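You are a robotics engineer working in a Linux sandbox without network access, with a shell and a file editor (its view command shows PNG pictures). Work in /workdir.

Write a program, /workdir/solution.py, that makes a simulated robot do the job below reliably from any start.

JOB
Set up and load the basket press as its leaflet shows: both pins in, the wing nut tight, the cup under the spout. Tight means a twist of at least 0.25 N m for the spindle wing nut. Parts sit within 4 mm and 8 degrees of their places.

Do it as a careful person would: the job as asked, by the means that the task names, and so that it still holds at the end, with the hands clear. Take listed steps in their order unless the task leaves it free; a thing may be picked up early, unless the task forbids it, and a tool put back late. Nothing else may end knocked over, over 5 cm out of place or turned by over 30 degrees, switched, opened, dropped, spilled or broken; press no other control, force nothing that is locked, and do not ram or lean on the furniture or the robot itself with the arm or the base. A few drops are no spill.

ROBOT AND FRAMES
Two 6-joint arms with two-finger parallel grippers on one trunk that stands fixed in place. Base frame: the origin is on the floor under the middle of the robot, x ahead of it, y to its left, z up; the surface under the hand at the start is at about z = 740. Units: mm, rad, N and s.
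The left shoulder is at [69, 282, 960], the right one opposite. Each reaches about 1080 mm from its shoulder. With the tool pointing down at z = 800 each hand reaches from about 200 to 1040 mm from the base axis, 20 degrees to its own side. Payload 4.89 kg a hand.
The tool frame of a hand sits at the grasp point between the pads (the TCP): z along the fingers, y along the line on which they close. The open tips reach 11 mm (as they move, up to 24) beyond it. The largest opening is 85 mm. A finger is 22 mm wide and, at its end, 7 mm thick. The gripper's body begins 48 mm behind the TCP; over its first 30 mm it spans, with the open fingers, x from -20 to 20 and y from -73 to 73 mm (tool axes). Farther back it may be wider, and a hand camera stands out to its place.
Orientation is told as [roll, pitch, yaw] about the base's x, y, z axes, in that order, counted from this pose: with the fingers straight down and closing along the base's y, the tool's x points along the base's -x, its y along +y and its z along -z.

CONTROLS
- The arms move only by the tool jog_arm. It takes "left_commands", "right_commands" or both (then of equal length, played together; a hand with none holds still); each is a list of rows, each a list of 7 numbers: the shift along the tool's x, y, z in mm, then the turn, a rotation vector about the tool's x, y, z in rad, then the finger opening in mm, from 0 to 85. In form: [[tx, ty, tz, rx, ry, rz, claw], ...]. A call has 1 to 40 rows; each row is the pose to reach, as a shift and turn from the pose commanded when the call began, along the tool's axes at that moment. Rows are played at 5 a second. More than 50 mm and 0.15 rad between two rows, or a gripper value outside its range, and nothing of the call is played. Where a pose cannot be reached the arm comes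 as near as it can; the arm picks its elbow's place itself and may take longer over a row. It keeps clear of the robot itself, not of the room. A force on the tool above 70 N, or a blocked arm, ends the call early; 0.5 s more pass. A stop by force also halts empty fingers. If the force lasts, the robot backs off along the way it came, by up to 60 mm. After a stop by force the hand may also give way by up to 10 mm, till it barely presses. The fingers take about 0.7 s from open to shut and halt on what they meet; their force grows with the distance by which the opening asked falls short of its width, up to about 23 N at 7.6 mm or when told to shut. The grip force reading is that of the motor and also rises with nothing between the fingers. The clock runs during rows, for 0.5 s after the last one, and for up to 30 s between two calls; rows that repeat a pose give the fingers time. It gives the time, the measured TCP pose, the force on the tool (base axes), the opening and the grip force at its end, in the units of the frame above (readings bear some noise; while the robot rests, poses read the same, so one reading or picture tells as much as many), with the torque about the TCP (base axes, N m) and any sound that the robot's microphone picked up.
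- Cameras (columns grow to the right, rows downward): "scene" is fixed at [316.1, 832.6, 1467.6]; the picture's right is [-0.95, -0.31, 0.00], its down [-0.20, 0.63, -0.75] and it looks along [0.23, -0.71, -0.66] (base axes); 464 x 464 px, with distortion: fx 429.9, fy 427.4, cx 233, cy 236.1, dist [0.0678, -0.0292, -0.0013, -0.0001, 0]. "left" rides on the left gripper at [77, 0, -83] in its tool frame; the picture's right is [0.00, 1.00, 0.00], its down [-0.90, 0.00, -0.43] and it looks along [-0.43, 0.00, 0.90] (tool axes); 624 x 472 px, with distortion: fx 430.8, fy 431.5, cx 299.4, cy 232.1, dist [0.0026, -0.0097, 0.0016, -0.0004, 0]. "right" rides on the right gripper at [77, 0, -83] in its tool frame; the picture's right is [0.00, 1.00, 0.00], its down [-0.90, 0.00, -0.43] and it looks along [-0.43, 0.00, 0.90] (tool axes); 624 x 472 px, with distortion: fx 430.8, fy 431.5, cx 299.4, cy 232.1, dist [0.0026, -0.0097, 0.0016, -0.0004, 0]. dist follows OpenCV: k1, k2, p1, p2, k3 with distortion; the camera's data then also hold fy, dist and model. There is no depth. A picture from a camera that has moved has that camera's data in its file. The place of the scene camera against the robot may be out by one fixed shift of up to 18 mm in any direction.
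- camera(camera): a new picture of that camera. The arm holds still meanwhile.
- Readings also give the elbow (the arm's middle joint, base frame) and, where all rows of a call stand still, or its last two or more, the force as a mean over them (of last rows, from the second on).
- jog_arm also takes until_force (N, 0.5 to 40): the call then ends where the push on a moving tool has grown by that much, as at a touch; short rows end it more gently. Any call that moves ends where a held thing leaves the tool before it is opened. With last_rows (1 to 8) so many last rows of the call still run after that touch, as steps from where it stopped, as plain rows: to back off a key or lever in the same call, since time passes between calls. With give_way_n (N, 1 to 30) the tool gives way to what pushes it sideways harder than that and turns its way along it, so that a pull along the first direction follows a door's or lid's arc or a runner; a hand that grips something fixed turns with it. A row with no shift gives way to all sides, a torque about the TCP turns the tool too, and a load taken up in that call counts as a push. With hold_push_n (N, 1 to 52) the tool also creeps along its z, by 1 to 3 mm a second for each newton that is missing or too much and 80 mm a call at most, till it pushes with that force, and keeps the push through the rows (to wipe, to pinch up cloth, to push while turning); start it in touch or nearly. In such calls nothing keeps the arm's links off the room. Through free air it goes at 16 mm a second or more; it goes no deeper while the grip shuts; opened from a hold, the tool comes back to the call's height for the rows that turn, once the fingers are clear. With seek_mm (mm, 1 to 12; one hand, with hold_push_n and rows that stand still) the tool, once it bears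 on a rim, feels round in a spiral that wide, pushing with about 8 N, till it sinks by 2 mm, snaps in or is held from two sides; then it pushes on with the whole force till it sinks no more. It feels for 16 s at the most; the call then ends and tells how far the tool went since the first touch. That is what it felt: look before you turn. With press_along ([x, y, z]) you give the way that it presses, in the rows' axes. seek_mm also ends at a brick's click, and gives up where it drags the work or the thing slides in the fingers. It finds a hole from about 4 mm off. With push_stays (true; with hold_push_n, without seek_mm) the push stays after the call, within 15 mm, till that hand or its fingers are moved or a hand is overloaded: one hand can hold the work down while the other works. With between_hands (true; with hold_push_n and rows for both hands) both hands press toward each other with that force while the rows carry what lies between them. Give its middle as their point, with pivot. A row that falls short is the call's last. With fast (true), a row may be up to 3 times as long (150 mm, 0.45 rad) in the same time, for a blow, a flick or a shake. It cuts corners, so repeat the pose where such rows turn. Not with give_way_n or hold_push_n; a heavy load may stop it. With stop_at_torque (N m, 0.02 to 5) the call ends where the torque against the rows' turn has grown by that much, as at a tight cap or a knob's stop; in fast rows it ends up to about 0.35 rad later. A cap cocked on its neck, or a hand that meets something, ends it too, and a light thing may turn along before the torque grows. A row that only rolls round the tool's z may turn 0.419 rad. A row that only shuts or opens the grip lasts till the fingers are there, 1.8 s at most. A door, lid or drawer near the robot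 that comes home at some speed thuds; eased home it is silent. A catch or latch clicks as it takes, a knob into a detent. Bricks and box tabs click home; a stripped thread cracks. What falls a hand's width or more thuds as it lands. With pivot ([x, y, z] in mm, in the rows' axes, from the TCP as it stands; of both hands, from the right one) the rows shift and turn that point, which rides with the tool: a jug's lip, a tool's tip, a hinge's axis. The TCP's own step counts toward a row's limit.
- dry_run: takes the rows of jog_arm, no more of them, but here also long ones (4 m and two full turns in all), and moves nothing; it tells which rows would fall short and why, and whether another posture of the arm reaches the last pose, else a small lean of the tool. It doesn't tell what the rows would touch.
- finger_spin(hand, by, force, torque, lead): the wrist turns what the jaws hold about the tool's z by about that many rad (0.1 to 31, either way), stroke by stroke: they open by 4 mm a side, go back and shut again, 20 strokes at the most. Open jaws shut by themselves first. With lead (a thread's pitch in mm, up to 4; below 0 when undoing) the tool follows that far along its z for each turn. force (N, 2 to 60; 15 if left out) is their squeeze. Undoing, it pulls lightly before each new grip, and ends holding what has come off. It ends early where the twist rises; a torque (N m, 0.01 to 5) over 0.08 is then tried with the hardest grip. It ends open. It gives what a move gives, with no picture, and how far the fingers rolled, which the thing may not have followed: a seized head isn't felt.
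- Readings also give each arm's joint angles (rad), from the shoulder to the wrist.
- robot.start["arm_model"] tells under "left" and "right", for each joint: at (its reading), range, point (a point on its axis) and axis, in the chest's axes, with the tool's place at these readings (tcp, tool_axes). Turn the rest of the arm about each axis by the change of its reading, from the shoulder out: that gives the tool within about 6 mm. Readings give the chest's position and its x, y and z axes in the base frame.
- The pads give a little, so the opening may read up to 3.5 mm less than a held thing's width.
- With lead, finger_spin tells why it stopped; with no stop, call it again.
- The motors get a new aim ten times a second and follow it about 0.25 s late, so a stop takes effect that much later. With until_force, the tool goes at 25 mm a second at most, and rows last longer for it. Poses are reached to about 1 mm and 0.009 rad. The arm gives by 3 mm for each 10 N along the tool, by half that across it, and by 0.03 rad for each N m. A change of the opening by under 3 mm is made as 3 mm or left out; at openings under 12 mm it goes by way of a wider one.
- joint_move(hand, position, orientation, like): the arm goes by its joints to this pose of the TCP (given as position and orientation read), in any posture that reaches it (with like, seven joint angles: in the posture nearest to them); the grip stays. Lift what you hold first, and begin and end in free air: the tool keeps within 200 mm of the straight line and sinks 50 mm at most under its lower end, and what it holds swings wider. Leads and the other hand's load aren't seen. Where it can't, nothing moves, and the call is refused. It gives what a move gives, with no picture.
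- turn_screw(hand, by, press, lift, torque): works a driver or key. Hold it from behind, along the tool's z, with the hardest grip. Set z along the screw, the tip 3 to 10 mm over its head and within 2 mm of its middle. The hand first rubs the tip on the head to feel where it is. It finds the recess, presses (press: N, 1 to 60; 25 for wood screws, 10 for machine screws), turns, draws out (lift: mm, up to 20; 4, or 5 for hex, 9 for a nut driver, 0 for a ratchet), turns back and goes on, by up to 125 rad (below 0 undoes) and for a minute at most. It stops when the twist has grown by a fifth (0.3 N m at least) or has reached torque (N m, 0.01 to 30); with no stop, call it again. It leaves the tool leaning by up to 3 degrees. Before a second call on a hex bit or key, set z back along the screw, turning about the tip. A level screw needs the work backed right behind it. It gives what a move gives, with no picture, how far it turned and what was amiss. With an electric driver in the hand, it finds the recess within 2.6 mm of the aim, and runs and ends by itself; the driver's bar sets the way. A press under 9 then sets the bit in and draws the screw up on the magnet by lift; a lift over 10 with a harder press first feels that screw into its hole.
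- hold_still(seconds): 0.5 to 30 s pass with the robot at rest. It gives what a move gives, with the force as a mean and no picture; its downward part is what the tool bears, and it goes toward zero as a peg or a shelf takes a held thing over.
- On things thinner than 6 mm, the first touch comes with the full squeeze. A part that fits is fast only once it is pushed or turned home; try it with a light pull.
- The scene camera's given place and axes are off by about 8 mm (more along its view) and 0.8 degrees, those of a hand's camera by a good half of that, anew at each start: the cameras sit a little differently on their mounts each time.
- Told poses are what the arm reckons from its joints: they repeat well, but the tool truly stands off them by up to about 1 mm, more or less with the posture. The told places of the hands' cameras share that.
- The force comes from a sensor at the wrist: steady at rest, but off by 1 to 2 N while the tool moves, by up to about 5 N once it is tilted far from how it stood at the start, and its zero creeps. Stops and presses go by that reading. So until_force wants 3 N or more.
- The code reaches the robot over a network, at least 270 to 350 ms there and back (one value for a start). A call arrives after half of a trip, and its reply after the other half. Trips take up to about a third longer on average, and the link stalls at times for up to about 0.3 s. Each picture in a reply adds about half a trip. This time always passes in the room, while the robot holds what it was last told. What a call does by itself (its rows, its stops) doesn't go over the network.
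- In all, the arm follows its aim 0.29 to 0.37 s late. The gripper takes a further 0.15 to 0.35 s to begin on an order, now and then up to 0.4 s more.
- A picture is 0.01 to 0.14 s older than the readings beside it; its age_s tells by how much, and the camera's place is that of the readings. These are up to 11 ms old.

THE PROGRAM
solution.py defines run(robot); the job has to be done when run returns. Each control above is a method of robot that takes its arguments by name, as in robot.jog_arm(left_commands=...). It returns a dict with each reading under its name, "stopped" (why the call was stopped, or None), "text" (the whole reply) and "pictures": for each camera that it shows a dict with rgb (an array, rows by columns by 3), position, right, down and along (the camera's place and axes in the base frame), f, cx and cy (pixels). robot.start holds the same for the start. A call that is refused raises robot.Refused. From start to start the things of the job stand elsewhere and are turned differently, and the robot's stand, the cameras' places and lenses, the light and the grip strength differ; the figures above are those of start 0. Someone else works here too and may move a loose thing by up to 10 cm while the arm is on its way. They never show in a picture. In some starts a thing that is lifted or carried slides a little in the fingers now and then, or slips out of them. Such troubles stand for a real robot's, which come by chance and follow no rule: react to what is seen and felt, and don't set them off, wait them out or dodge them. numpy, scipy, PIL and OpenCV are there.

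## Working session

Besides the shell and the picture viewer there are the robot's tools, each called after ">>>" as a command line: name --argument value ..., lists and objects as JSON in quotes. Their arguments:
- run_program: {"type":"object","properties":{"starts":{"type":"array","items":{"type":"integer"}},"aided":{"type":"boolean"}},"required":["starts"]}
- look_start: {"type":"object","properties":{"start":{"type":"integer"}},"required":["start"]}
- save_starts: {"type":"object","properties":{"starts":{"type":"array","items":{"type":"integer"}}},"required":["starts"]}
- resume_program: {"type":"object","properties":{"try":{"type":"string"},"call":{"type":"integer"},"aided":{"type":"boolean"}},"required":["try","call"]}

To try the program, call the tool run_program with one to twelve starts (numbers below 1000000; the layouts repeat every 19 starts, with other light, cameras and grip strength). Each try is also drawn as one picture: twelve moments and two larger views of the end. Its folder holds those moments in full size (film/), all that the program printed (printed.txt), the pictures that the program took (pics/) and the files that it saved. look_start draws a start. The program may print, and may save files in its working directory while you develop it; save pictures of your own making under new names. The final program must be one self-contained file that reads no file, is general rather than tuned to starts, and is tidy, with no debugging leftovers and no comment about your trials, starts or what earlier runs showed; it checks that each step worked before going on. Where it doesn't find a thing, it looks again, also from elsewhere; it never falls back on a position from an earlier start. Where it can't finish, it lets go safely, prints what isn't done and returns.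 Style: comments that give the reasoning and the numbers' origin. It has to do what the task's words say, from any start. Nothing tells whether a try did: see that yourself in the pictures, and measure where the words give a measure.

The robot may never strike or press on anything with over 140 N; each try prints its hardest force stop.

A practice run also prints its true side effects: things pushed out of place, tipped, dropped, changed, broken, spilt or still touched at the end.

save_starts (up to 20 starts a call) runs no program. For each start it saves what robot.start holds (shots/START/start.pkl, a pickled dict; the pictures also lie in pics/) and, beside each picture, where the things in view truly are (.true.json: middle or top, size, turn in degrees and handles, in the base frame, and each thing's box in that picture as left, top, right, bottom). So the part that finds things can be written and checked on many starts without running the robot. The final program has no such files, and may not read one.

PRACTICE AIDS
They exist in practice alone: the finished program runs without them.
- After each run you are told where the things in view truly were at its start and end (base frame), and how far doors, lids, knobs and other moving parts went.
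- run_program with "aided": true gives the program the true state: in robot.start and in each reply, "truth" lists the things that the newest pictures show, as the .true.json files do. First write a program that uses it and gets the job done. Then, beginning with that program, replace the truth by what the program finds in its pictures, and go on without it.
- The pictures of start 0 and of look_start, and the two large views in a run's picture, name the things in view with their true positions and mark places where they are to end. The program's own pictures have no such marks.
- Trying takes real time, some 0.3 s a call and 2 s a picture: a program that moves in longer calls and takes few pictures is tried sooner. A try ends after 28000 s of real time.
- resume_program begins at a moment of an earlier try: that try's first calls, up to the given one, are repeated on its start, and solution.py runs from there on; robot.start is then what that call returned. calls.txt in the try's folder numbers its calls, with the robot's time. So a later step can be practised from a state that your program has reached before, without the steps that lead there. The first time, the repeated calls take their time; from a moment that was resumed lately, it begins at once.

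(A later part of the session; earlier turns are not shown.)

```bash
cd /workdir; cat src/j_job.py
```

```text
# --------------------------------------------------------------------------------------
# The job: take each part, bring it to its place, and see that it sits there.
# --------------------------------------------------------------------------------------
class Wrench:
    """A hand that works the nut from straight above, holding its hub between the wings."""
    PITCH = 2.0
    CLEAR = 68.0  # this opening passes round the wings
    TWIST = 0.6  # N m: the 0.25 that is asked for, and twice the reading's chatter on top

    def __init__(self, arm, nut):
        self.arm, self.nut, self.hold = arm, nut, GRASPS[WING_NUT][0].tool
        self.level, self.roll = NUT_LEVEL, 0.0  # the nut's height, and the wrist's last joint

    def tool_at(self, level, roll):
        arm = self.arm
        for turn in (0, np.pi):
            joints = arm.kinematics.solve(arm.world.press.pose @ flat(z=level, yaw=turn) @ self.hold)
            if joints is not None:
                return arm.kinematics.tool(np.r_[joints[:5], -arm.outward * roll])
        raise Trouble("the wing nut is out of reach")

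    def room(self):
        try:
            return min(self.arm.room(self.tool_at(NUT_LEVEL + height, roll), self.CLEAR, [self.nut])
                       for height in (0, HOVER) for roll in np.arange(-1.6, 2.9, 0.4))
        except Trouble:
            return -np.inf

    def rolled(self, end):
        """Rolls from the present one to end; a row that only rolls may take 0.419 rad."""
        return np.linspace(self.roll, end, int(abs(end - self.roll) / 0.4) + 2)[1:]

    def stroke(self):
        """Up to half a turn with the nut; tells whether the twist rose."""
        def level(roll):
            return max(self.level - (roll - self.roll) * self.PITCH / (2 * np.pi), NUT_LEVEL)

        arm = self.arm
        arm.grip(0)
        stopped = arm.send([self.tool_at(level(roll), roll) for roll in self.rolled(np.pi / 2)], stop_at_torque=0.12)
        reached = -arm.outward * arm.joints[5] if stopped else np.pi / 2
        self.level, self.roll = level(reached), reached
        return bool(stopped)

    def pull_tight(self):
        """Turn on in small steps, each held still for a steady reading; tells whether it got tight.

        The hub slips in the pads till the wings bear on the fingers, some 0.45 rad on.
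        """
        arm, twists = self.arm, [0.0]
        while self.roll < 2.85 and min(twists[-2:]) < self.TWIST:
            self.roll += 0.05 if twists[-1] > self.TWIST / 2 else 0.1
            arm.send([self.tool_at(self.level, self.roll)] * 4)
            twists.append(arm.torque[2])
        arm.grip(WIDE)
        arm.send([arm.aim] * 3)
        return min(twists[-2:]) - arm.torque[2] > 0.8 * self.TWIST

    def screw_down(self, seen):
        """Work the nut from where it is seen, in the press's frame; tells whether it got tight."""
        arm, press = self.arm, self.arm.world.press.pose
        self.level = max(seen[2, 3], NUT_LEVEL)
        self.roll = wrap(yaw_of(inv(self.tool_at(self.level, 0)) @ press @ seen @ self.hold), np.pi)
        arm.line(self.tool_at(self.level + 40, self.roll), opening=self.CLEAR)
        tight = False
        if not arm.line(self.tool_at(self.level, self.roll), step=5, until_force=6):
            for _ in range(int(2 * (self.level - NUT_LEVEL) / self.PITCH) + 5):
                if self.stroke():
                    tight = self.pull_tight()
                    break
                arm.grip(self.CLEAR)
                arm.send([self.tool_at(self.level, roll) for roll in self.rolled(-np.pi / 2)])
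                self.roll = -np.pi / 2
        arm.rise(5, 15, 30, 45, 60)
        self.nut.pose = press @ flat(z=self.level)
        return tight


class Job(Bench):
    def __init__(self, robot):
        super().__init__(robot)
        self.places = leaflet()

    # ---- taking and laying down
    def choose(self, place):
        """The thing for a place, and the move that brings it there or onto the way there."""
        world = self.world
        loose = [thing for thing in world.things if thing.kind is place.kind and thing.place in (None, place)]
        if not loose:
            self.search(place.kind)
            return self.choose(place)
        loose = [thing for thing in loose if thing.place] or loose
        targets = [world.press.pose @ variant for variant in place.variants]
        (cost, move), thing = min(((direct_move(self.arms, thing, targets, place), thing) for thing in loose),
                                  key=lambda pair: pair[0][0])
        if cost < 5:
            return thing, move, True
        (detour, step), other = min(((way_round(self.arms, thing, targets, place, self.free_spots(thing)), thing)
                                     for thing in loose), key=lambda pair: pair[0][0])
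        if detour + 0.5 < cost:
            return other, step, False
        if move is None:
            raise Stuck(f"no grasp brings the {place.name} to its place")
        return thing, move, True

    def grasp(self, arm, thing, grasp):
        """Look at a thing once more and close the fingers on it."""
        self.world.failed.append(grasp)
        hover = thing.pose @ grasp.tool @ flat(z=-HOVER)
        views = []
        if thing.kind is BASKET_PIN or slant_of(hover @ arm.mount) > 0.7:
            views = self.look_round(arm, thing.middle, 190, 1, (-0.15, 0.2), hover)
        self.park(arm.other)
        arm.travel(hover, WIDE)
        views.append(arm.look())
        if thing.place:
            self.measure(thing.place, views)
        else:
            self.see_again(thing, views)
        if taking_cost(arm, thing, grasp) == np.inf:
            raise Trouble(f"the {thing.kind.name} needs another grasp")
        tool = thing.pose @ grasp.tool
        arm.line(tool @ flat(z=-50), step=12, opening=grasp.opening)
        if arm.line(tool, step=5, until_force=6) and gap(arm.tool, tool)[0] > 2.5:
            arm.line(tool @ flat(z=-HOVER))
            raise Surprise(thing.middle, f"the fingers met something on the way to the {thing.kind.name}")
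        arm.grip(0)
        if not grasp.width - 5 < arm.opening < grasp.width + 4:
            arm.grip(grasp.opening)
            arm.line(tool @ flat(z=-HOVER))
            raise Surprise(thing.middle, f"the {thing.kind.name} is not between the pads")
        arm.held, arm.hold, arm.grasp = thing, inv(arm.tool) @ thing.pose, grasp
        self.world.failed.pop()

    def take(self, arm, thing, grasp):
        self.grasp(arm, thing, grasp)
        height = 90
        if thing.place:
            height = max(height, self.world.table + SPINDLE_TOP + 18 - thing.pose[2, 3])
            arm.line(shifted(arm.aim, self.world.press.pose[:3, :3] @ thing.place.entry + UP), step=3)
            thing.place.thing = thing.place = None
        arm.rise(3, 8, 16, *np.linspace(28, height, int(height / 17)))
        self.see_hold(arm)

    def see_hold(self, arm):
        """Take a picture and fit the held thing in it; returns the view.

        Its distance from the camera hardly shows and is kept as it was. If it is seen to have
        slid or swung between the pads, it has gone the way that its weight pulls it.
        """
        thing, view = arm.held, arm.look()
        pads = arm.tool @ flat(z=tip_reach(arm.opening) - 8)
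        sight = unit(pads[:3, 3] - view.eye)

        def fitted(way, spread):
            x, _, z = way @ pads[:3, :3]
            return fit(thing.shape, thing.pose, [view], spread, axes=pads @ pose(turn=(0, np.arctan2(x, z), 0)))

        still = fitted(sight, (0.8, 0.8, 0.05, 0.015, 0.03, 0.02))
        slid = fitted(-UP, (0.6, 0.8, 6, 0.03, 0.25, 0.05))
        shown = abs((apply(slid[0], thing.shape.middle) - thing.middle) @ np.cross(sight, pads[:3, 1]))
        changed = shown > 1.8 and slid[1] > still[1] - 0.03 or gap(slid[0], still[0])[1] > 0.05 and slid[1] > still[1] + 0.08
        T, support = slid if changed or still[1] < SEEN else still
        if support < SEEN:
            raise Trouble(f"the {thing.kind.name} does not lie in the fingers as it should")
        arm.hold, thing.pose = inv(arm.tool) @ T, T
        return view

    def best_target(self, arm, targets, place=None):
        """The target to which the held thing is best brought, as it lies in the fingers now."""
        grasp = copy.copy(arm.grasp)
        grasp.tool = inv(arm.hold)
        target = cheapest((0.002 * rank, T, functools.partial(giving_cost, arm, arm.held, grasp, T, place))
                          for rank, T in enumerate(targets))[1]
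        if target is None:
            raise Trouble(f"the {arm.held.kind.name} cannot be set down as it is held")
        return target

    def touch_down(self, arm, tool, force=4):
        """Lower the held thing till it stands; returns how much higher than planned that was."""
        arm.line(shifted(tool, -4 * UP), step=2, until_force=force)
        return arm.tool[2, 3] - tool[2, 3]

    def let_go(self, arm, height=60):
        arm.held = None
        arm.grip(arm.grasp.release)
        arm.rise(4, 10, *np.linspace(20, height, int(height / 25) + 1))

    def lay_down(self, arm, target):
        """Set the held thing down on the table."""
        thing = arm.held
        arm.travel(shifted(target, 80 * UP) @ inv(arm.hold))
        with contextlib.suppress(Trouble):  # if it cannot be seen, the touch tells the height
            self.see_hold(arm)
        if not arm.line(shifted(target, 12 * UP) @ inv(arm.hold), step=5, until_force=6):
            self.touch_down(arm, target @ inv(arm.hold))
        self.let_go(arm)
        thing.pose = target

    def put_aside(self, arm):
        self.lay_down(arm, self.best_target(arm, self.free_spots(arm.held)))

    # ---- setting in
    def set_in(self, arm, place, target):
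        """Bring the held thing to its place and let go of it there; returns the tool's pose there."""
        world, thing = self.world, arm.held
        targets = sorted((world.press.pose @ variant for variant in place.variants), key=lambda T: gap(T, target)[1])
        variant = inv(world.press.pose) @ self.best_target(arm, targets, place)

        def tool_at(press, height, entry=1):
            T = release_pose(world, place, press @ shifted(variant, entry * place.entry), arm.hold, arm.grasp.width)
            return shifted(T, height * UP) @ inv(arm.hold)

        def line_up(height):
            views = [self.see_hold(arm)]
            press = self.see_press(views)
            if place.kind is BASKET_PIN:
                for half in self.places[:2]:
                    with contextlib.suppress(Lost):
                        self.measure(half, views)
            self.best_target(arm, [world.press.pose @ variant], place)
            arm.line(tool_at(press, height), step=10)
            return press

        bottom = apply(tool_at(world.press.pose, 0) @ arm.hold, thing.shape.points)[:, 2].min() - world.table
        above, near = SPINDLE_TOP + 18 - bottom, max(0.0, place.mouth + 6 - bottom)
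        arm.travel(tool_at(world.press.pose, above))
        for _ in range(3):
            try:
                if not arm.line(tool_at(line_up(above), near), step=5, until_force=6):
                    press = line_up(near)
                    if self.seat(arm, place, tool_at(press, 0), tool_at(press, 0, 0)):
                        break
            except Trouble:
                if arm.held:
                    arm.line(shifted(arm.aim, (tool_at(world.press.pose, above) - arm.aim)[2, 3] * UP), step=15)
                raise
            arm.line(shifted(arm.aim, (tool_at(world.press.pose, 0) - arm.aim)[:3, 3] * (1, 1, 0) + 2 * UP), step=3)
            arm.line(tool_at(world.press.pose, above), step=15)
        else:
            raise Surprise(world.press.middle, f"the {place.name} does not go into its place")
        if place.thread:
            self.start_thread(arm)
        tool, thing.place, place.thing = arm.aim, place, thing
        self.let_go(arm, max(60, SPINDLE_TOP + 40 + world.table - arm.tool[2, 3]))
        if not place.thread:
            thing.pose = world.press.pose @ variant
        return tool

    def seat(self, arm, place, beside, tool):
        """The last few mm; tells whether the held thing got to its place."""
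        if place.drop:
            return not arm.line(tool, step=3, until_force=5)
        if place.entry.any():
            if arm.line(shifted(beside, 4 * UP), step=2, until_force=5):
                return False
            arm.line(shifted(tool, 4 * UP), step=2, until_force=5)
            tool = shifted(tool, (arm.aim - tool)[:3, 3] * (1, 1, 0))
        if place.kind is BASKET_PIN:
            return self.thread_pin(arm, tool)
        return self.touch_down(arm, tool, 7 if place.mouth == SPINDLE_TOP else 4) < 3

    def thread_pin(self, arm, tool):
        """Lower the held pin through both lugs into the post; tells whether it went in.

        The point goes into each lug's hole where that is seen, and draws the lug along to the next.
        """
        post, path = (tool @ arm.hold)[:3, 3], []
        for half, depths in ((self.places[1], (-4, 6)), (self.places[0], (6, 13.5))):
            holes = apply(half.thing.pose, [(0, -POST_Y, 0), (0, POST_Y, 0)])
            aside = min((holes - post) * (1, 1, 0), key=np.linalg.norm)
            path += [shifted(tool, aside + (PIN_SHAFT - depth) * UP) for depth in depths]
        path = [arm.aim, *path, shifted(tool, (PIN_SHAFT - 13.5) * UP), shifted(tool, -8 * UP)]
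        rows = [T for A, B in zip(path, path[1:]) for T in steps(A, B, 1.5)]
        # The post begins 15 mm down. A pin that is 5 mm into it finds the rest of its way alone;
        # one that meets nothing at all has missed the lugs.
        return bool(arm.send(rows, until_force=7)) and arm.tool[2, 3] - tool[2, 3] < PIN_SHAFT - 20

    def measure(self, place, views):
        """Fit the part in a place against the press; returns its pose in the press's frame."""
        world, thing = self.world, place.thing
        press = self.see_press(views)
        turns = np.arange(10) * np.pi / 10 if place.thread else [0.0]  # the nut's wings may point anywhere
        close, wide = (max((fit(thing.shape, thing.pose @ flat(yaw=turn), views, spread, world.bulk([thing]))
                            for turn in turns), key=lambda pair: pair[1])
                       for spread in ((1.5, 1.5, 0.8, 0.01, 0.01, 0.04), (4, 4, 4, 0.08, 0.08, 0.15)))
        T, support = wide if wide[1] > close[1] + 0.05 else close
        if support < SEEN:
            raise Lost(thing, f"the {place.name} is not seen in its place")
        thing.pose = world.press.pose @ inv(press) @ T
        return inv(press) @ T

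    def sits(self, place, views):
        """Whether a part sits well in its place; a doubt is settled by views from other sides."""
        # The job allows 4 mm and 0.14 rad. The halves have to be closer, for the lugs to meet.
        limits = (2.5, 0.03) if place.kind in HALVES else (3.0, 0.1)
        with contextlib.suppress(Lost):
            if np.less(place.error(self.measure(place, views)), limits).all():
                return True
        views = views + self.look_at(place.thing.middle, 230, 2)
        return np.less(place.error(self.measure(place, views)), limits).all()

    # ---- the wing nut
    def start_thread(self, arm):
        """Turn the held nut onto the first thread under a light push, so that it stays."""
        axis = self.world.press.pose
        turns = [axis @ flat(yaw=-turn) @ inv(axis) @ arm.aim for turn in np.linspace(0, FIRST_TURN, 12)[1:]]
        arm.send(turns, hold_push_n=4, press_along=arm.downward())

    def tighten(self, place):
        """Run the nut down and pull it tight; returns views of it."""
        nut = place.thing
        wrenches = [Wrench(arm, nut) for arm in sorted(self.arms, key=lambda arm: gap(arm.tool, nut.pose)[0])]
        wrench = next((wrench for wrench in wrenches if wrench.room() > 1), None)
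        if wrench is None:
            raise Stuck("there is no room to turn the wing nut")
        tight = False
        for _ in range(4):
            views = self.visit(wrench.arm, wrench.tool_at(NUT_LEVEL + HOVER, 0))
            if tight:
                return views
            seen = self.measure(place, views)
            if np.hypot(*seen[:2, 3]) > 3.5 or tilt_of(seen) > 0.12:
                raise Trouble("the wing nut is not square on the spindle")
            tight = wrench.screw_down(seen)
        raise Stuck("the wing nut does not come tight")

    # ---- the whole
    def attempt(self, place):
        """One try at a step of the leaflet; tells whether the step is over."""
        if not (place.thread and place.thing):
            thing, (arm, grasp, target), direct = self.choose(place)
            self.take(arm, thing, grasp)
            if not direct:
                self.lay_down(arm, self.best_target(arm, [target] + self.free_spots(thing)))
                return False
            tool = self.set_in(arm, place, target)
        views = self.tighten(place) if place.thread else (
            self.visit(arm, tool @ flat(z=-HOVER - 20)) or self.look_at(place.thing.middle, 230, 1))
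        place.done = self.sits(place, views)
        return place.done or place.drop or place.thread > 0

    def fill(self, place):
        """Do a step of the leaflet, and try it anew as long as something goes amiss."""
        doubts = []  # points round which the table may have changed
        self.world.failed.clear()
        for _ in range(10):
            try:
                for arm in self.arms:
                    if arm.held:
                        self.put_aside(arm)
                while doubts:
                    self.review(doubts.pop())
                if self.attempt(place):
                    return
            except Trouble as trouble:
                print(f"{place.name}: {trouble}")
                if isinstance(trouble, Surprise):
                    doubts.append(trouble.point)
                if isinstance(trouble, Lost):
                    self.world.things.remove(trouble.thing)
                    if trouble.thing.place:
                        trouble.thing.place.thing, trouble.thing.place.done = None, False
        raise Stuck(f"the {place.name} did not get into its place")

    def withdraw(self):
        """Set down what is still held, and take both hands away."""
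        for arm in self.arms:
            with contextlib.suppress(Trouble):
                if arm.held:
                    self.put_aside(arm)
            with contextlib.suppress(Trouble):
                if not arm.held:
                    self.park(arm)


def run(robot):
    job = Job(robot)
    try:
        job.survey()
        for place in job.places:
            job.fill(place)
    except (Stuck, Trouble, robot.Refused) as reason:
        print(f"Stopped: {reason}")
    job.withdraw()
    undone = [place.name for place in job.places if not place.done]
    print("Not done: " + ", ".join(undone) if undone else "The press is set up and loaded.")
```

```bash
cd /workdir; cat dev/ed.py dev/build.py dev/wrap.py; cat dev/t9.py dev/t10.py dev/t11.py; cat dev/x_drop.py
```

```text
def sub(p,a,b,n=1):
    p=p if '/' in p else [f for f in __import__('glob').glob(f'/workdir/src/{p}_*.py')][0]
    s=open(p).read(); assert a in s,(p,a); open(p,'w').write(s.replace(a,b,n))
def span(p,a,z,b):
    """replace from the start of a up to (not including) z"""
    p=p if '/' in p else [f for f in __import__('glob').glob(f'/workdir/src/{p}_*.py')][0]
    s=open(p).read(); i=s.index(a); j=s.index(z,i+1) if z else len(s); open(p,'w').write(s[:i]+b+s[j:])
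import sys,glob,base64,zlib,argparse,os
p=argparse.ArgumentParser(); p.add_argument('--last',type=int,default=99); p.add_argument('--resume'); p.add_argument('--first',type=int,default=0)
p.add_argument('--verbose',action='store_true'); p.add_argument('--final',action='store_true'); p.add_argument('--nolog',action='store_true'); p.add_argument('--extra'); a=p.parse_args()
s=''.join(open(f).read() for f in sorted(glob.glob('/workdir/src/[a-z]_*.py')))
if not a.final:
    R=''
    if a.resume:
        import pickle
        b=open(f'/workdir/runs/{a.resume}/state{a.first}.pkl','rb').read(); R=base64.b64encode(zlib.compress(b)).decode(); print('resume at call',pickle.loads(b)['calls'])
    s+=f'\n\nFIRST={a.first}; LAST={a.last}; VERBOSE={a.verbose}; KEEP={not a.nolog}\nRESUME={R!r}\n'+open('/workdir/dev/wrap.py').read()
    if a.extra: s+=open(a.extra).read()
compile(s,'solution.py','exec'); open('/workdir/solution.py','w').write(s)


# ---------------- development wrapper (never part of the final file) ----------------
import pickle, time as _time, traceback, base64, zlib, os
np.set_printoptions(precision=2, suppress=True, linewidth=200)
LOG = []; TRUTH = {}; STATE = dict(calls=0, clock=0)
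class Spy:
    def __init__(s, r): s.r = r; s.start = r.start; s.Refused = r.Refused
    def __getattr__(s, name):
        def call(**k):
            rep = getattr(s.r, name)(**k); STATE['calls'] += 1
            STATE['clock'] = rep.get('clock', STATE['clock'])
            if rep.get('truth') is not None and name == 'camera': TRUTH['now'] = rep['truth']
            LOG.append((name, k, {a: b for a, b in rep.items() if a != 'text' or rep.get('stopped')}))
            if name != 'camera':
                side = 'left' if 'left_commands' in k or k.get('hand') == 'left' else 'right'
                snd = [l for l in rep['text'].splitlines() if 'sound' in l.lower() or 'heard' in l.lower()]
                if rep['stopped'] or snd or VERBOSE:
                    say('   ', name, side, len(k.get(side + '_commands', ())), {a: b for a, b in k.items() if 'commands' not in a}, np.array(rep[side + '_position']), 'F', np.array(rep[side + '_force']), 'T', np.array(rep[side + '_wrist_torque']), 'op', rep[side + '_opening'], rep[side + '_grasp_force'], (rep['stopped'] or '')[:70], *snd)
            return rep
        return call
_print = print; TRACE = open('trace.txt', 'w')
def say(*a): _print(' '.join(' '.join(map(str, (f"[{STATE['calls']} {STATE['clock']:.0f}s]", *a))).replace('np.float64', '').replace('array', '').split()), file=TRACE, flush=True)
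def print(*a): _print(*a); say('PRINT', *a)
def brief(T): return f"{T[:3,3]} {np.degrees(turn_of(T))}"
NAMES = {id(k.shape): k.name for k in STOCK}; NAMES[id(PRESS)] = 'press'; NAMES[id(EASEL)] = 'easel'
FITS = []; QUIET = [False]
_fit = fit
def fit(shape, guess, views, spread, others=(), axes=None):
    T, s = _fit(shape, guess, views, spread, others, axes)
    if views and not QUIET[0] and not (shape is NUT and s < 0.5 and len(others)):
        say('  fit', NAMES.get(id(shape)), f'{len(views)}v sup {s:.2f} moved', apply(T, shape.middle) - apply(guess, shape.middle), np.degrees(turn_of(T @ inv(guess))))
        v = views[0]; im = np.clip(v.image, 0, 255).astype(np.uint8)[..., ::-1].copy()
        pts = apply(T, shape.points[shape.seen_from(apply(inv(T), v.eye))]); pts = pts[v.shows(pts, others)]
        for p in np.rint(v.project(pts)).astype(int): im[p[1], p[0]] = (0, 255, 0)
        cv2.imwrite(f"fit_{STATE['calls']:03d}_{len(FITS):03d}_{NAMES.get(id(shape),'x').split()[-1]}.png", im); FITS.append(1)
    return T, s
def quiet(cls, name):
    f = getattr(cls, name)
    def g(*a, **k):
        old = QUIET[0]; QUIET[0] = True
        try: return f(*a, **k)
        finally: QUIET[0] = old
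    setattr(cls, name, g)
quiet(Bench, 'survey'); quiet(Chart, 'find')
_calibrate = calibrate
def calibrate(press, views, reaches):
    P, s = _calibrate(press, views, reaches)
    say('calibrate', len(views), f'sup {s:.2f}', brief(P), [(l.offset[:3, 3], l.zeros * 1000) for l in dict.fromkeys(v.lens for v in views)])
    return P, s
_find = Chart.find
def find(self, kind, others):
    r = _find(self, kind, others); say('  find', kind.name, [(round(q, 2), apply(T, kind.shape.middle).round()) for q, T in r[:3]]); return r
Chart.find = find
def traced(cls, name, show):
    f = getattr(cls, name, None)
    if f is None: return
    def g(*a, **k):
        t = _time.process_time(); r = f(*a, **k); say(name, show(a, r), f'({_time.process_time()-t:.1f}s)'); return r
    setattr(cls, name, g)
traced(Job, 'choose', lambda a, r: f"{a[1].name}: at {r[0].middle.round()} {r[1][0].side} w{r[1][1].width} cost {r[1][1].cost:.2f} lean {np.degrees(np.arccos(-(r[0].pose@r[1][1].tool)[2,2])):.0f} G {brief(r[1][1].tool)} direct {r[2]}")
traced(Job, 'take', lambda a, r: f"opening {a[1].opening} squeeze {a[1].squeeze} force {a[1].force}")
traced(Job, 'touch_down', lambda a, r: f"{r:.2f} force {a[1].force}")
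def truth_of(thing):
    key = thing.kind.name.split()[-1] if 'hooped' not in thing.kind.name else thing.kind.name.split()[0]
    c = [t for t in TRUTH.get('now', []) if key in t['name'] and ('pin block' not in t['name'])]
    if not c: return ''
    t = min(c, key=lambda t: np.linalg.norm(thing.middle - t['centre'])); return f"ERR {(thing.middle - t['centre']).round(1)} TRUE {t['centre']} yaw {t['yaw']} tilt {t['tilt']}"
traced(Job, 'measure', lambda a, r: f"{a[1].name} {brief(inv(a[1].pose) @ r)} err {a[1].error(r)[0]:.1f}mm {np.degrees(a[1].error(r)[1]):.1f}deg " + truth_of(a[1].thing))
traced(Job, 'sits', lambda a, r: f"{a[1].name} {r}")
traced(Job, 'seat', lambda a, r: f"{a[2].name} {r}")
traced(Job, 'see_again', lambda a, r: f"{a[1].middle} " + truth_of(a[1]))
traced(Job, 'see_hold', lambda a, r: f"{a[1].held.middle} slide {brief(a[1].hold @ a[1].grasp.tool)} " + truth_of(a[1].held))
traced(Job, 'thread_pin', lambda a, r: f"{r} left {a[1].tool[2,3]-a[2][2,3]:.1f} force {a[1].force}")
traced(Job, 'review', lambda a, r: f"{a[1]}")
traced(Job, 'search', lambda a, r: f"{a[1].name}")
traced(Wrench, 'pull_tight', lambda a, r: f'{r} level {a[0].level:.1f} ' + str([l[2][a[0].arm.side + '_wrist_torque'][2] for l in LOG[-14:]]))
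traced(Job, 'put_aside', lambda a, r: "")
traced(Bench, 'survey', lambda a, r: [(t.middle.round(), round(np.degrees(yaw_of(t.pose @ inv(EASEL_REST))))) for t in a[0].world.things if t.shape is EASEL])
def dump_state(job):
    kinds = list(STOCK); w = job.world
    return dict(table=w.table, things=[(kinds.index(t.kind) if t.kind else 'P' if t.shape is PRESS else 'E', t.pose, t.margin, job.places.index(t.place) if t.place else None) for t in w.things],
                lens=[(vars(a.lens), a.mount) for a in job.arms], plan=[x.astype(np.float32) for x in job.floor_plan], calls=STATE['calls'], start={k: v for k, v in job.arms[0].robot.start.items() if k in ('arm_model', 'chest position', 'chest axes')})
def load_state(job, S):
    kinds = list(STOCK); w = job.world; w.table = S['table']; w.unseen = 0; w.things = []
    for k, T, m, p in S['things']:
        t = Thing(PRESS if k == 'P' else EASEL if k == 'E' else kinds[k].shape, T, None if isinstance(k, str) else kinds[k], m)
        if p is not None: t.place = job.places[p]; job.places[p].thing = t; t.place.done = True
        w.things.append(t)
    w.press = w.things[0]; job.floor_plan = S['plan']; STATE['calls'] = S['calls']
    for a, (l, mount) in zip(job.arms, S['lens']): vars(a.lens).update(l); a.mount = mount
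_run = run
def run(robot):
    robot = Spy(robot); t0 = _time.time()
    class Stop(BaseException): pass
    _fill, _survey = Job.fill, Job.survey
    def fill(job, place, *a):
        k = job.places.index(place)
        if k < FIRST: return
        if k > LAST: raise Stop
        job.arms[0].send([job.arms[0].aim])
        pickle.dump(dump_state(job), open(f'state{k}.pkl', 'wb')); say('=====', k, place.name, f'real {_time.time()-t0:.0f}s')
        return _fill(job, place, *a)
    Job.fill = fill
    if RESUME:
        S = pickle.loads(zlib.decompress(base64.b64decode(RESUME)))
        pic = dict(rgb=np.zeros((8, 8, 3)), f=1, cx=0, cy=0, right=(1, 0, 0), down=(0, 1, 0), along=(0, 0, 1), position=(0, 0, 0))
        robot.start = {**robot.start, **S['start'], 'pictures': dict(left=pic, right=pic)}
        Job.survey = lambda job: load_state(job, S)
    try: _run(robot)
    except Stop: pass
    except Exception: print(traceback.format_exc()[-1500:])
    finally:
        say(f'end, real {_time.time()-t0:.0f}s cpu {_time.process_time():.0f}s')
        if KEEP: pickle.dump((robot.start, LOG), open('log.pkl', 'wb'))
exec(open('/workdir/dev/L.py').read())
KS={'silver-hooped basket half':SILVER_HALF,'black-hooped basket half':BLACK_HALF,
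'mash bag':MASH_BAG,'half-moon board':HALF_MOON,'thrust plate':THRUST_PLATE,
'spindle wing nut':WING_NUT,'must cup':MUST_CUP,'basket pin':BASKET_PIN,'pin block':PIN_HOLDER,'press block':PRESS_BLOCK}
class RR: pass
def make(n):
    views,lens,truth,P=calibrated_survey(n); P[2,3]=740
    r=RR(); r.start=pickle.load(open(f'/workdir/shots/{n}/start.pkl','rb'))
    w=World(740.); w.unseen=0; w.press=Thing(PRESS,P); w.things=[w.press]
    for t in truth:
        if 'leaflet' in t['name']: w.things.append(Thing(EASEL,flat(*t['centre'][:2],740,np.radians(t['yaw']+90))@EASEL_REST,margin=3))
        elif t['name'] in KS:
            T=true_pose(t)
            if t['name']=='basket pin': T[2,3]=747
            w.things.append(Thing(KS[t['name']].shape,T,KS[t['name']]))
    arms=[Arm(r,s,w) for s in('left','right')]; arms[0].other,arms[1].other=arms[1],arms[0]
    return w,arms
if __name__=='__main__':
  for n in map(int,sys.argv[1:]):
    w,arms=make(n); P=w.press.pose; line=f'{n}:'; t0=time.time()
    for pl in leaflet():
        c=[(direct_move(arms,t,[P@v for v in pl.variants],pl),t) for t in w.things if t.kind is pl.kind and not t.place]
        (cost,ch),t=min(c,key=lambda x:x[0][0])
        t.place=pl
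        if ch:
            lean=np.degrees(np.arccos(-(t.pose@ch[1].tool)[2,2]))
            line+=f" {pl.name.split()[-1][:3]}:{ch[0].side[0]}{cost:.1f}/{lean:.0f}"
        else: line+=f" {pl.name.split()[-1].upper()}:NONE"
        t.pose=ch[2] if ch else P@pl.pose
    print(line,round(time.time()-t0),flush=True)
from_t9=open("/workdir/dev/t9.py").read(); exec(from_t9[:from_t9.rindex("if __na"+"me__")])
def make_job(n):
    w,arms=make(n); j=Job.__new__(Job); j.world,j.arms,j.places=w,arms,leaflet()
    f=f'/workdir/dev/surv/plan{n}.pkl'
    if not os.path.exists(f):
        views,lens,truth,P=calibrated_survey(n); views=[v for v in views if v.lens is not lens['scene']]; learn_wood(views,740)
        pickle.dump(Chart(views,*AREA,740,[(t.shape,t.pose) for t in w.things if t.shape is EASEL]).bare(),open(f,'wb'))
    j.floor_plan=pickle.load(open(f,'rb')); return j
if __name__=='__main__':
  for n in map(int,sys.argv[1:]):
    j=make_job(n); P=j.world.press.pose; line=f'{n}:'; t0=time.time()
    for pl in j.places:
        line+=f" {pl.name.split()[-1][:3]}:"
        for k in range(3):
            try: t,(arm,g,T),direct=j.choose(pl)
            except Stuck: t=[t for t in j.world.things if t.kind is pl.kind and not t.place][-1]; line+=f'STUCK{t.middle.round()}'; T=P@pl.pose; break
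            line+=f"{arm.side[0]}{taking_cost(arm,t,g):.1f}/{np.degrees(slant_of(t.pose@g.tool)):.0f}"
            if direct: break
            t.pose=T; line+='>'
        t.place=pl; t.pose=T
    print(line,round(time.time()-t0),flush=True)
_s=open("/workdir/dev/t10.py").read(); exec(_s[:_s.rindex("if __na"+"me__")])
def stage(n,k):
    j=make_job(n); P=j.world.press.pose
    for pl in j.places[:k]:
        t=[t for t in j.world.things if t.kind is pl.kind and not t.place][0]; t.place=pl; pl.thing=t; t.pose=P@pl.pose
    return j
def parts(arm,T,opening,ignore=()):
    q=arm.kinematics.solve(T,0.12)
    if q is None: return 'noIK'
    h=moved(T,gripper_balls(round(opening))); w,l=arm.kinematics.balls(q); b=h[h[:,3]>8]; W=arm.world
    return dict(tab=h[:,2].min()-740,self=ball_gap(b,l),hand=W.clearance(b,ignore),wrist=W.clearance(w,ignore),links=W.clearance(l,ignore),fing=W.clearance(h[h[:,3]<=8],ignore,table=False))
if __name__=='__main__':
  for n,k,c in ((1,2,(751,-79)),(17,2,(741,-26)),(6,2,(680,-109)),(14,2,(548,-293)),(18,2,(685,-320)),(5,2,(925,-478)),(12,11,(944,-166)),(2,6,(1047,39)),(2,6,(979,-188))):
    j=stage(n,k); t=min((t for t in j.world.things if t.kind and not t.place),key=lambda t:np.hypot(*(t.middle[:2]-c))); t0=time.time()
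    G=spare_grasps(t,740)+GRASPS[t.kind]
    R=sorted(((g.cost+taking_cost(a,t,g),i,a.side) for a in j.arms for i,g in enumerate(G)))
    print(n,t.kind.name,len(G),'feasible',sum(r[0]<np.inf for r in R),[(round(r[0],1),G[r[1]].width,G[r[1]].opening,r[2],round(np.degrees(slant_of(t.pose@G[r[1]].tool)))) for r in R[:3]],round(time.time()-t0))
    if R[0][0]==np.inf:
        B=sorted(((a.room(t.pose@g.tool,g.opening),i,a.side,a) for a in j.arms for i,g in enumerate(G)),key=lambda x:-x[0])
        for b in B[:3]:
            g=G[b[1]]; T=t.pose@g.tool; print('   ',b[:3],g.width,round(np.degrees(slant_of(T))),parts(b[3],T,g.opening),[round(b[3].room(U,o,(t,)),1) for U,o in ((T@flat(z=-55),g.opening),(T@flat(z=-85),85),(shifted(T,100*UP),g.width))])

_real_fill = Job.fill
RNG = []
def x_fill(job, place):
    k = job.places.index(place); w = job.world; L, R = job.arms
    if not RNG: RNG.append(np.random.default_rng(int(abs(L.lens.offset[0, 3]) * 1e5)))
    rng = RNG[0]; loaded = w.press.pose[1, 3] > 80
    if k == 0:
        try:
            job.park(L); R.travel(flat(760, -150, 1050) @ TOOL_DOWN, WIDE)
            e, f = R.kinematics.chain(R.joints)[:2]
            for T in (L.aimed((e + 3 * f) / 4, 480, -1.3, 1.0), L.aimed((e + 3 * f) / 4, 520, -1.0, 0.7)):
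                try: L.travel(T, WIDE); L.look(); say('ARMPIC')
                except Trouble as t: say('no armpic', t)
            job.park(L)
            for rows in ([[0, 0, 10, 0, 0, 0, 85]], [[-200, 0, 0, 0, 0, 0, 85], [-600, 0, 0, 0, 0, 0, 85]], [[0, 0, 0, 1.3, 0, 0, 85]], [[0, 0, 0, -1.3, 0, 0, 85]]):
                r = R.robot.r.dry_run(right_commands=rows); STATE['calls'] += 1; LOG.append(('camera0', {}, {})); say('DRY', r)
        except Trouble as t: say('x', t)
        # drag test
        try:
            b = min((t for t in w.things if t.kind is HALF_MOON), key=lambda t: -t.middle[0])
            top = apply(b.pose, (24, 0, 14))
            opts = [(a.room(shifted(T, 3 * UP), 0) + a.room(shifted(T, (-30, 0, 3)), 0), a, T) for a in job.arms for h in (-0.6, -0.3, 0, 0.3, 0.6) for f in (0, np.pi)
                    for T in [flat(*top, h) @ TOOL_DOWN @ pose(turn=(0, -0.85, 0)) @ pose((-11, 0, -24.7)) @ flat(yaw=f)] if (T[0, 2] > 0)] or \
                   [(a.room(shifted(T, 3 * UP), 0) + a.room(shifted(T, (-30, 0, 3)), 0), a, T) for a in job.arms for h in (-0.6, -0.3, 0, 0.3, 0.6) for f in (0, np.pi)
                    for T in [flat(*top, h) @ TOOL_DOWN @ pose(turn=(0, 0.85, 0)) @ pose((11, 0, -24.7)) @ flat(yaw=f)]]
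            c, a, T = max(opts, key=lambda o: o[0]); say('DRAG', c, a.side, b.middle, brief(T), T[:3, 2])
            job.park(a.other); a.travel(shifted(T, 50 * UP), 0); a.look(); say(truth_of(b))
            say(a.line(shifted(T, -5 * UP), step=4, until_force=4), a.tool[:3, 3] - T[:3, 3], a.force)
            a.send(steps(a.aim, shifted(a.aim, (-30, 0, 0)), 5), hold_push_n=6, press_along=a.downward()); say(a.tool[:3, 3] - T[:3, 3], a.force)
            a.rise(5, 15, 30, 50); a.look(); say('DRAGGED', truth_of(b)); job.review(b.middle)
        except Trouble as t: say('x', t)
    if loaded and k < 2: return _real_fill(job, place)
    if k in (3, 7): return
    try:
        loose = [t for t in w.things if t.kind is place.kind and not t.place and not hasattr(t, 'dropped')]
        c, arm, g, thing = min(((g.cost + taking_cost(a, t, g), a, g, t) for t in loose for a in job.arms for g in GRASPS[place.kind][:36]), key=lambda o: o[0])
        job.take(arm, thing, g)
        spots = job.free_spots(thing)
        for _ in range(60):
            p = w.press.pose[:3, 3] + np.r_[rng.uniform(-150, 60), rng.uniform(-130, 130), 0] if rng.random() < 0.3 else spots[rng.integers(len(spots))][:3, 3]
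            P = pose(p + rng.uniform(130, 260) * UP, level(rng.uniform(0, 7)) * rng.uniform(0.5, 2.2)) @ flat(yaw=rng.uniform(0, 7)) @ pose(-thing.shape.middle)
            T = P @ inv(arm.hold)
            if arm.room(T, WIDE, [thing]) > 20 and slant_of(T) < 1.5 and abs(T[2, 1]) < 0.6 and w.clearance(moved(P, thing.balls()), [thing]) > 20: break
        arm.travel(T); arm.held = None; arm.grip(WIDE); arm.send([arm.aim] * 5)
        w.things.remove(thing); w.unseen = 82
        pickle.dump(dump_state(job), open(f'drop{k}.pkl', 'wb'))
        views = job.look_at(np.array([*p[:2], w.table]), 400, 3); w.unseen = 0
        thing.pose = pose(p); key = thing.kind.name.split()[-1] if 'hooped' not in thing.kind.name else thing.kind.name.split()[0]
        c = [t for l in LOG[-8:] for t in l[2].get('truth') or [] if key in t['name'] and 'pin block' not in t['name']]
        t = min(c, key=lambda t: np.linalg.norm(p - t['centre'])) if c else None
        say('DROP', k, thing.kind.name, p, t and (t['centre'], t['yaw'], t['tilt']))
        if t: thing.pose = pose(np.array(t['centre']) - thing.shape.middle); thing.dropped = True; thing.margin = 15; w.things.append(thing)
    except (Trouble, ValueError) as t:
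        say('x', t)
        for a in job.arms:
            if a.held: a.held = None; a.grip(WIDE)
Job.fill = x_fill
```

```bash
cd /workdir; cat dev/L.py dev/t12.py dev/fake.py; ls dev/surv runs
```

```text
# load the sources into one namespace, plus helpers for offline work
import pickle,glob,json,sys,time,os
for _f in sorted(glob.glob('/workdir/src/[a-z]_*.py')): exec(compile(open(_f).read(),_f,'exec'))
np.set_printoptions(precision=2,suppress=True,linewidth=170)
Z66=np.zeros((6,6))
def load_survey(n):
    L=pickle.load(open(f'/workdir/dev/surv/{n}.pkl','rb'))
    lens={s:Lens() for s in('left','right','scene')}
    views=[View(l['pic'],lens[l['side']],Z66,[(FINGER,l['tool']@T) for T in finger_poses(85)] if 'tool' in l else []) for l in L]
    truth={}
    for f in glob.glob(f'/workdir/shots/{n}/pics/*.true.json'):
        for t in json.load(open(f))['things']: truth[(t['name'],tuple(t['centre']))]=t
    for l in L:
        for t in l['truth'] or []: truth[(t['name'],tuple(t['centre']))]=t
    return views,lens,list(truth.values())
def draw(view,items,scale=1):
    im=cv2.resize(np.clip(view.image,0,255).astype(np.uint8)[...,::-1],None,fx=scale,fy=scale,interpolation=cv2.INTER_CUBIC).copy()
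    for shape,T in items:
        idx=shape.seen_from(apply(inv(T),view.eye))
        for p in view.project(apply(T,shape.points[idx])):
            if abs(p).max()<5000: cv2.circle(im,tuple(np.rint((p+.5)*scale-.5).astype(int).tolist()),0 if scale<2 else 1,(0,255,0),-1)
    return im
def tile(ims,cols,out='/workdir/view/a.png',scale=1):
    h=max(i.shape[0] for i in ims); w=max(i.shape[1] for i in ims)
    M=np.zeros((-(-len(ims)//cols)*h,cols*w,3),np.uint8)
    for k,i in enumerate(ims): r,c=divmod(k,cols); M[r*h:r*h+i.shape[0],c*w:c*w+i.shape[1]]=i
    if scale!=1: M=cv2.resize(M,None,fx=scale,fy=scale,interpolation=cv2.INTER_AREA)
    cv2.imwrite(out,M)
def calibrated_survey(n):
    views,lens,truth=load_survey(n)
    P,offs=pickle.load(open('/workdir/dev/surv/cal.pkl','rb'))[n]
    for k in lens: lens[k].offset=offs[k]
    return views,lens,truth,P
def true_pose(t):
    x,y,z=t['centre']; a=np.radians(t['yaw']); n=t['name']
    if 'half' in n and 'board' not in n: return flat(x,y,740,a+np.pi/2)@flat(-26)
    if 'bag' in n: return flat(x,y,740,a+np.pi/2)@flat(-25.5)
    if 'board' in n: return flat(x,y,740,a+np.pi/2)@flat(-25.5)
    if n=='press block': return flat(x,y,740,a-np.pi/2)
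    if n=='basket pin': return flat(x,y,z,a-np.pi/2)@pose(turn=(0,np.pi/2,0))@flat(z=7)
    return flat(x,y,740,a)
class _R: pass
def run_views(name,fresh=False):
    """Every picture of a run as a View (with .call .truth .side .tool .opening), the arms, and the press pose."""
    s,L=pickle.load(open(f'/workdir/runs/{name}/log.pkl','rb')); r=_R(); r.start=s; w=World(740.)
    arms={k:Arm(r,k,w) for k in('left','right')}; arms['left'].other,arms['right'].other=arms['right'],arms['left']
    out=[]
    for i,(n,k,rep) in enumerate(L):
        if n=='camera':
            a=arms[k['camera']]; v=View(rep['pictures'][a.side],a.lens,a.screws,a.fingers()+a.other.fingers())
            v.call,v.truth,v.side,v.told_tool,v.opening=i+1,rep.get('truth'),a.side,a.told,a.opening; out.append(v)
        elif rep:
            for a in arms.values(): a.note(rep)
    f=f'/workdir/runs/{name}/cal.pkl'
    if fresh or not os.path.exists(f):
        V=out[:22]; learn_wood(V[:12],740); P=Chart(V[:12],*AREA,740).matches(THE_PRESS,THE_PRESS.rests[0])[0]; P=fit(PRESS,P,V[:12],(5,5,0.01,1e-5,1e-5,0.04))[0]
        P,s1=calibrate(P,V[:12],(6,3,1.5)); P,s2=calibrate(P,V,(4,2,1,0)); pickle.dump((P,s1,s2,[vars(a.lens) for a in arms.values()]),open(f,'wb'))
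    P,s1,s2,ls=pickle.load(open(f,'rb'))
    for a,l in zip(arms.values(),ls): vars(a.lens).update(l)
    for v in out: v.tool=v.lens.correction(v.screws)@v.told_tool
    return out,arms,P,(s1,s2)
# finder over all rests on the drop data
exec(open('/workdir/dev/L.py').read())
import re
KEY={BLACK_HALF:'black-hooped',SILVER_HALF:'silver-hooped',MASH_BAG:'bag',HALF_MOON:'board',PRESS_BLOCK:'press block',THRUST_PLATE:'plate',WING_NUT:'wing nut',MUST_CUP:'cup',BASKET_PIN:'basket pin'}
def cases():
  for n in (57,60,61,64):
    V,arms,P,_=run_views(f'017_start{n}'); kinds=list(STOCK)
    for l in open(f'/workdir/runs/017_start{n}/trace.txt'):
        m=re.match(r'\[(\d+) .*DROP (\d+) (.*?) \[(.*?)\] (\(.*\))',l)
        if not m: continue
        call,k=int(m[1]),int(m[2]); kind=[q for q in kinds if q.name==m[3]][0]; c,yaw,tilt=eval(m[5]); c=np.array(c)
        S=pickle.load(open(f'/workdir/runs/017_start{n}/drop{k}.pkl','rb'))
        others=[(PRESS if q=='P' else EASEL if q=='E' else kinds[q].shape,T) for q,T,mg,p in S['things']]
        views=[v for v in V if S['calls']<v.call<=call]
        yield n,k,kind,c,yaw,tilt,views,others,S['table'],np.array(list(map(float,m[4].split())))
if __name__=='__main__':
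  ims=[]
  for n,k,kind,c,yaw,tilt,views,others,table,p in cases():
    t0=time.time(); vis=[v for v in views if v.shows(c[None],others)[0]]
    ch=Chart(views,p-300,p+300,table,[o for o in others if o[0] is EASEL]); line=''
    for rest in kind.rests:
        r=ch.find(kind,others,[rest],5); d=[np.linalg.norm(apply(T,kind.shape.middle)-c) for q,T in r]
        good=[(q,x) for (q,T),x in zip(r,d) if x<25]; bad=[q for (q,T),x in zip(r,d) if x>=25]
        line+=f" | {good[0][0]:.2f}@{good[0][1]:.0f}" if good else " | -"; line+=f" x{bad[0]:.2f}" if bad else ''
    print(n,kind.name,c,tilt,len(vis),line,round(time.time()-t0),flush=True)
# a kinematic stand-in for the robot, to catch plain mistakes before a run
import pickle,sys,numpy as np,runpy
from scipy.spatial.transform import Rotation as Rot
G=runpy.run_path('/workdir/solution.py')
class Fake:
    Refused=RuntimeError
    def __init__(s,n):
        s.start=pickle.load(open(f'/workdir/shots/{n}/start.pkl','rb')); s.r=dict(s.start)
        w=G['World'](740); s.a={k:G['Arm'](s,k,w) for k in('left','right')}; s.rows=0
    def jog_arm(s,**k):
        for side in s.a:
            if side+'_commands' in k:
                a=s.a[side]; prev=np.eye(4); rows=k[side+'_commands']; assert len(rows)<=40
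                for r in rows:
                    D=G['pose'](r[:3],r[3:6]); d,an=G['gap'](prev,D); assert d<=50 and an<=0.15,(d,an); prev=D; s.rows+=1
                a.tool=a.tool@D; q=a.kinematics.solve(a.tool,0)
                s.r[side+'_position']=a.tool[:3,3]; s.r[side+'_orientation']=Rot.from_matrix((a.tool@G['TOOL_DOWN'])[:3,:3]).as_euler('xyz'); s.r[side+'_joint angles']=np.insert(q,2,0)
                print(side,len(rows),a.tool[:3,3].round(),q.round(2))
        return s.r
    def camera(s,camera): return s.start
G['run'](Fake(int(sys.argv[1])))
dev/surv:
0.pkl
1.pkl
10.pkl
11.pkl
12.pkl
13.pkl
14.pkl
15.pkl
16.pkl
17.pkl
18.pkl
2.pkl
3.pkl
4.pkl
5.pkl
6.pkl
7.pkl
8.pkl
9.pkl
cal.pkl
plan0.pkl
plan1.pkl
plan12.pkl
plan14.pkl
plan17.pkl
plan18.pkl
plan2.pkl
plan5.pkl
plan6.pkl
plan8.pkl

runs:
002_start2
003_start0
004_start0
005_start0
006_start0
007_start0
007_start1
007_start2
007_start3
007_start4
007_start5
007_start6
007_start7
007_start8
007_start9
008_start10
008_start11
008_start12
008_start13
008_start14
008_start15
008_start16
008_start17
008_start18
009_start0
010_start3
010_start4
010_start7
011_start3
012_start3
013_start3
014_start3
015_start19
015_start20
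015_start21
015_start22
015_start23
015_start24
015_start25
015_start26
015_start27
015_start28
015_start29
015_start30
016_start38
016_start41
016_start42
016_start45
016_start46
016_start47
016_start48
016_start49
016_start51
016_start53
016_start54
017_start57
017_start60
017_start61
017_start64
```

```bash
cd /workdir; cat dev/slips.py; python dev/slips.py 016 2>&1 | tail -30; python dev/slips.py 015 2>&1 | tail -30
```

```text
import pickle,sys,glob,re,numpy as np
np.set_printoptions(precision=0,suppress=True,linewidth=200)
for d in sorted(glob.glob(f'/workdir/runs/{sys.argv[1]}*')):
    try: tr=open(d+'/trace.txt').read().splitlines()
    except: continue
    s=None
    for l in tr:
        if 'slipped' in l:
            if s is None: s,L=pickle.load(open(d+'/log.pkl','rb'))
            i=int(l[1:].split()[0]); n,k,r=L[i-1]; side='left' if 'left_commands' in k else 'right'
            j=i
            while not (L[j-1][0]=='jog_arm' and len(L[j-1][1].get(side+'_commands',()))==2): j-=1
            prev=[x for x in L[:i-1] if x[0]!='camera'][-1][2]
            key=l.split(': the ')[1].split(' slipped')[0].replace('-hooped half','-hooped')
            T=[(t['centre'],t['yaw'],t['tilt']) for x in L[i:i+12] for t in x[2].get('truth') or [] if key in t['name'] and 'pin block' not in t['name']]
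            p=np.array(r[side+'_position']); T=sorted(T,key=lambda t:np.linalg.norm(np.array(t[0][:2])-p[:2]))[:1]
            print(d[-11:],key,'calls after grip',i-j,'dt %.1f'%(r['clock']-L[j-1][2]['clock']),'rows',len(k[side+'_commands']),'from',np.array(prev[side+'_position']),'at',p,(r['stopped'] or '')[:60],'->',T, [x for x in r.get('text','').splitlines() if 'ound' in x or 'eard' in x])
016_start38 press block calls after grip 3 dt 5.8 rows 15 from [364.  51. 855.] at [502.  32. 962.] stopped in row 8 (left hand): the held thing left the tool;  -> [([431.0, 40.0, 753.0], 148.0, 180)] ['heard: thud']
016_start42 black-hooped calls after grip 1 dt 2.5 rows 8 from [710. 366. 822.] at [710. 366. 912.] stopped in row 8 (left hand): the held thing left the tool;  -> [([754.0, 344.0, 776.0], 57.0, 0)] []
016_start42 mash bag calls after grip 3 dt 5.0 rows 4 from [410. 234. 884.] at [409. 233. 875.]  -> [([412.0, 261.0, 766.0], -88.0, 0)] []
016_start42 press block calls after grip 3 dt 5.3 rows 16 from [400.  33. 855.] at [482.  18. 951.] stopped in row 6 (left hand): the held thing left the tool;  -> [([460.0, 21.0, 751.0], 58.0, 90)] ['heard: thud']
016_start46 half-moon board calls after grip 1 dt 2.1 rows 8 from [321. -99. 765.] at [ 321. -100.  820.] stopped in row 6 (left hand): the held thing left the tool;  -> [([323.0, -74.0, 747.0], 83.0, 0)] []
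016_start48 pin calls after grip 3 dt 5.3 rows 34 from [450. -36. 858.] at [494. -28. 874.] stopped in row 6 (left hand): the held thing left the tool;  -> [([478.0, -59.0, 747.0], -162.0, 90)] ['heard: thud']
016_start53 half-moon board calls after grip 1 dt 1.8 rows 8 from [ 651. -344.  768.] at [ 649. -344.  801.] stopped in row 5 (right hand): the held thing left the tool; -> [([605.0, -340.0, 747.0], 160.0, 0)] []
```

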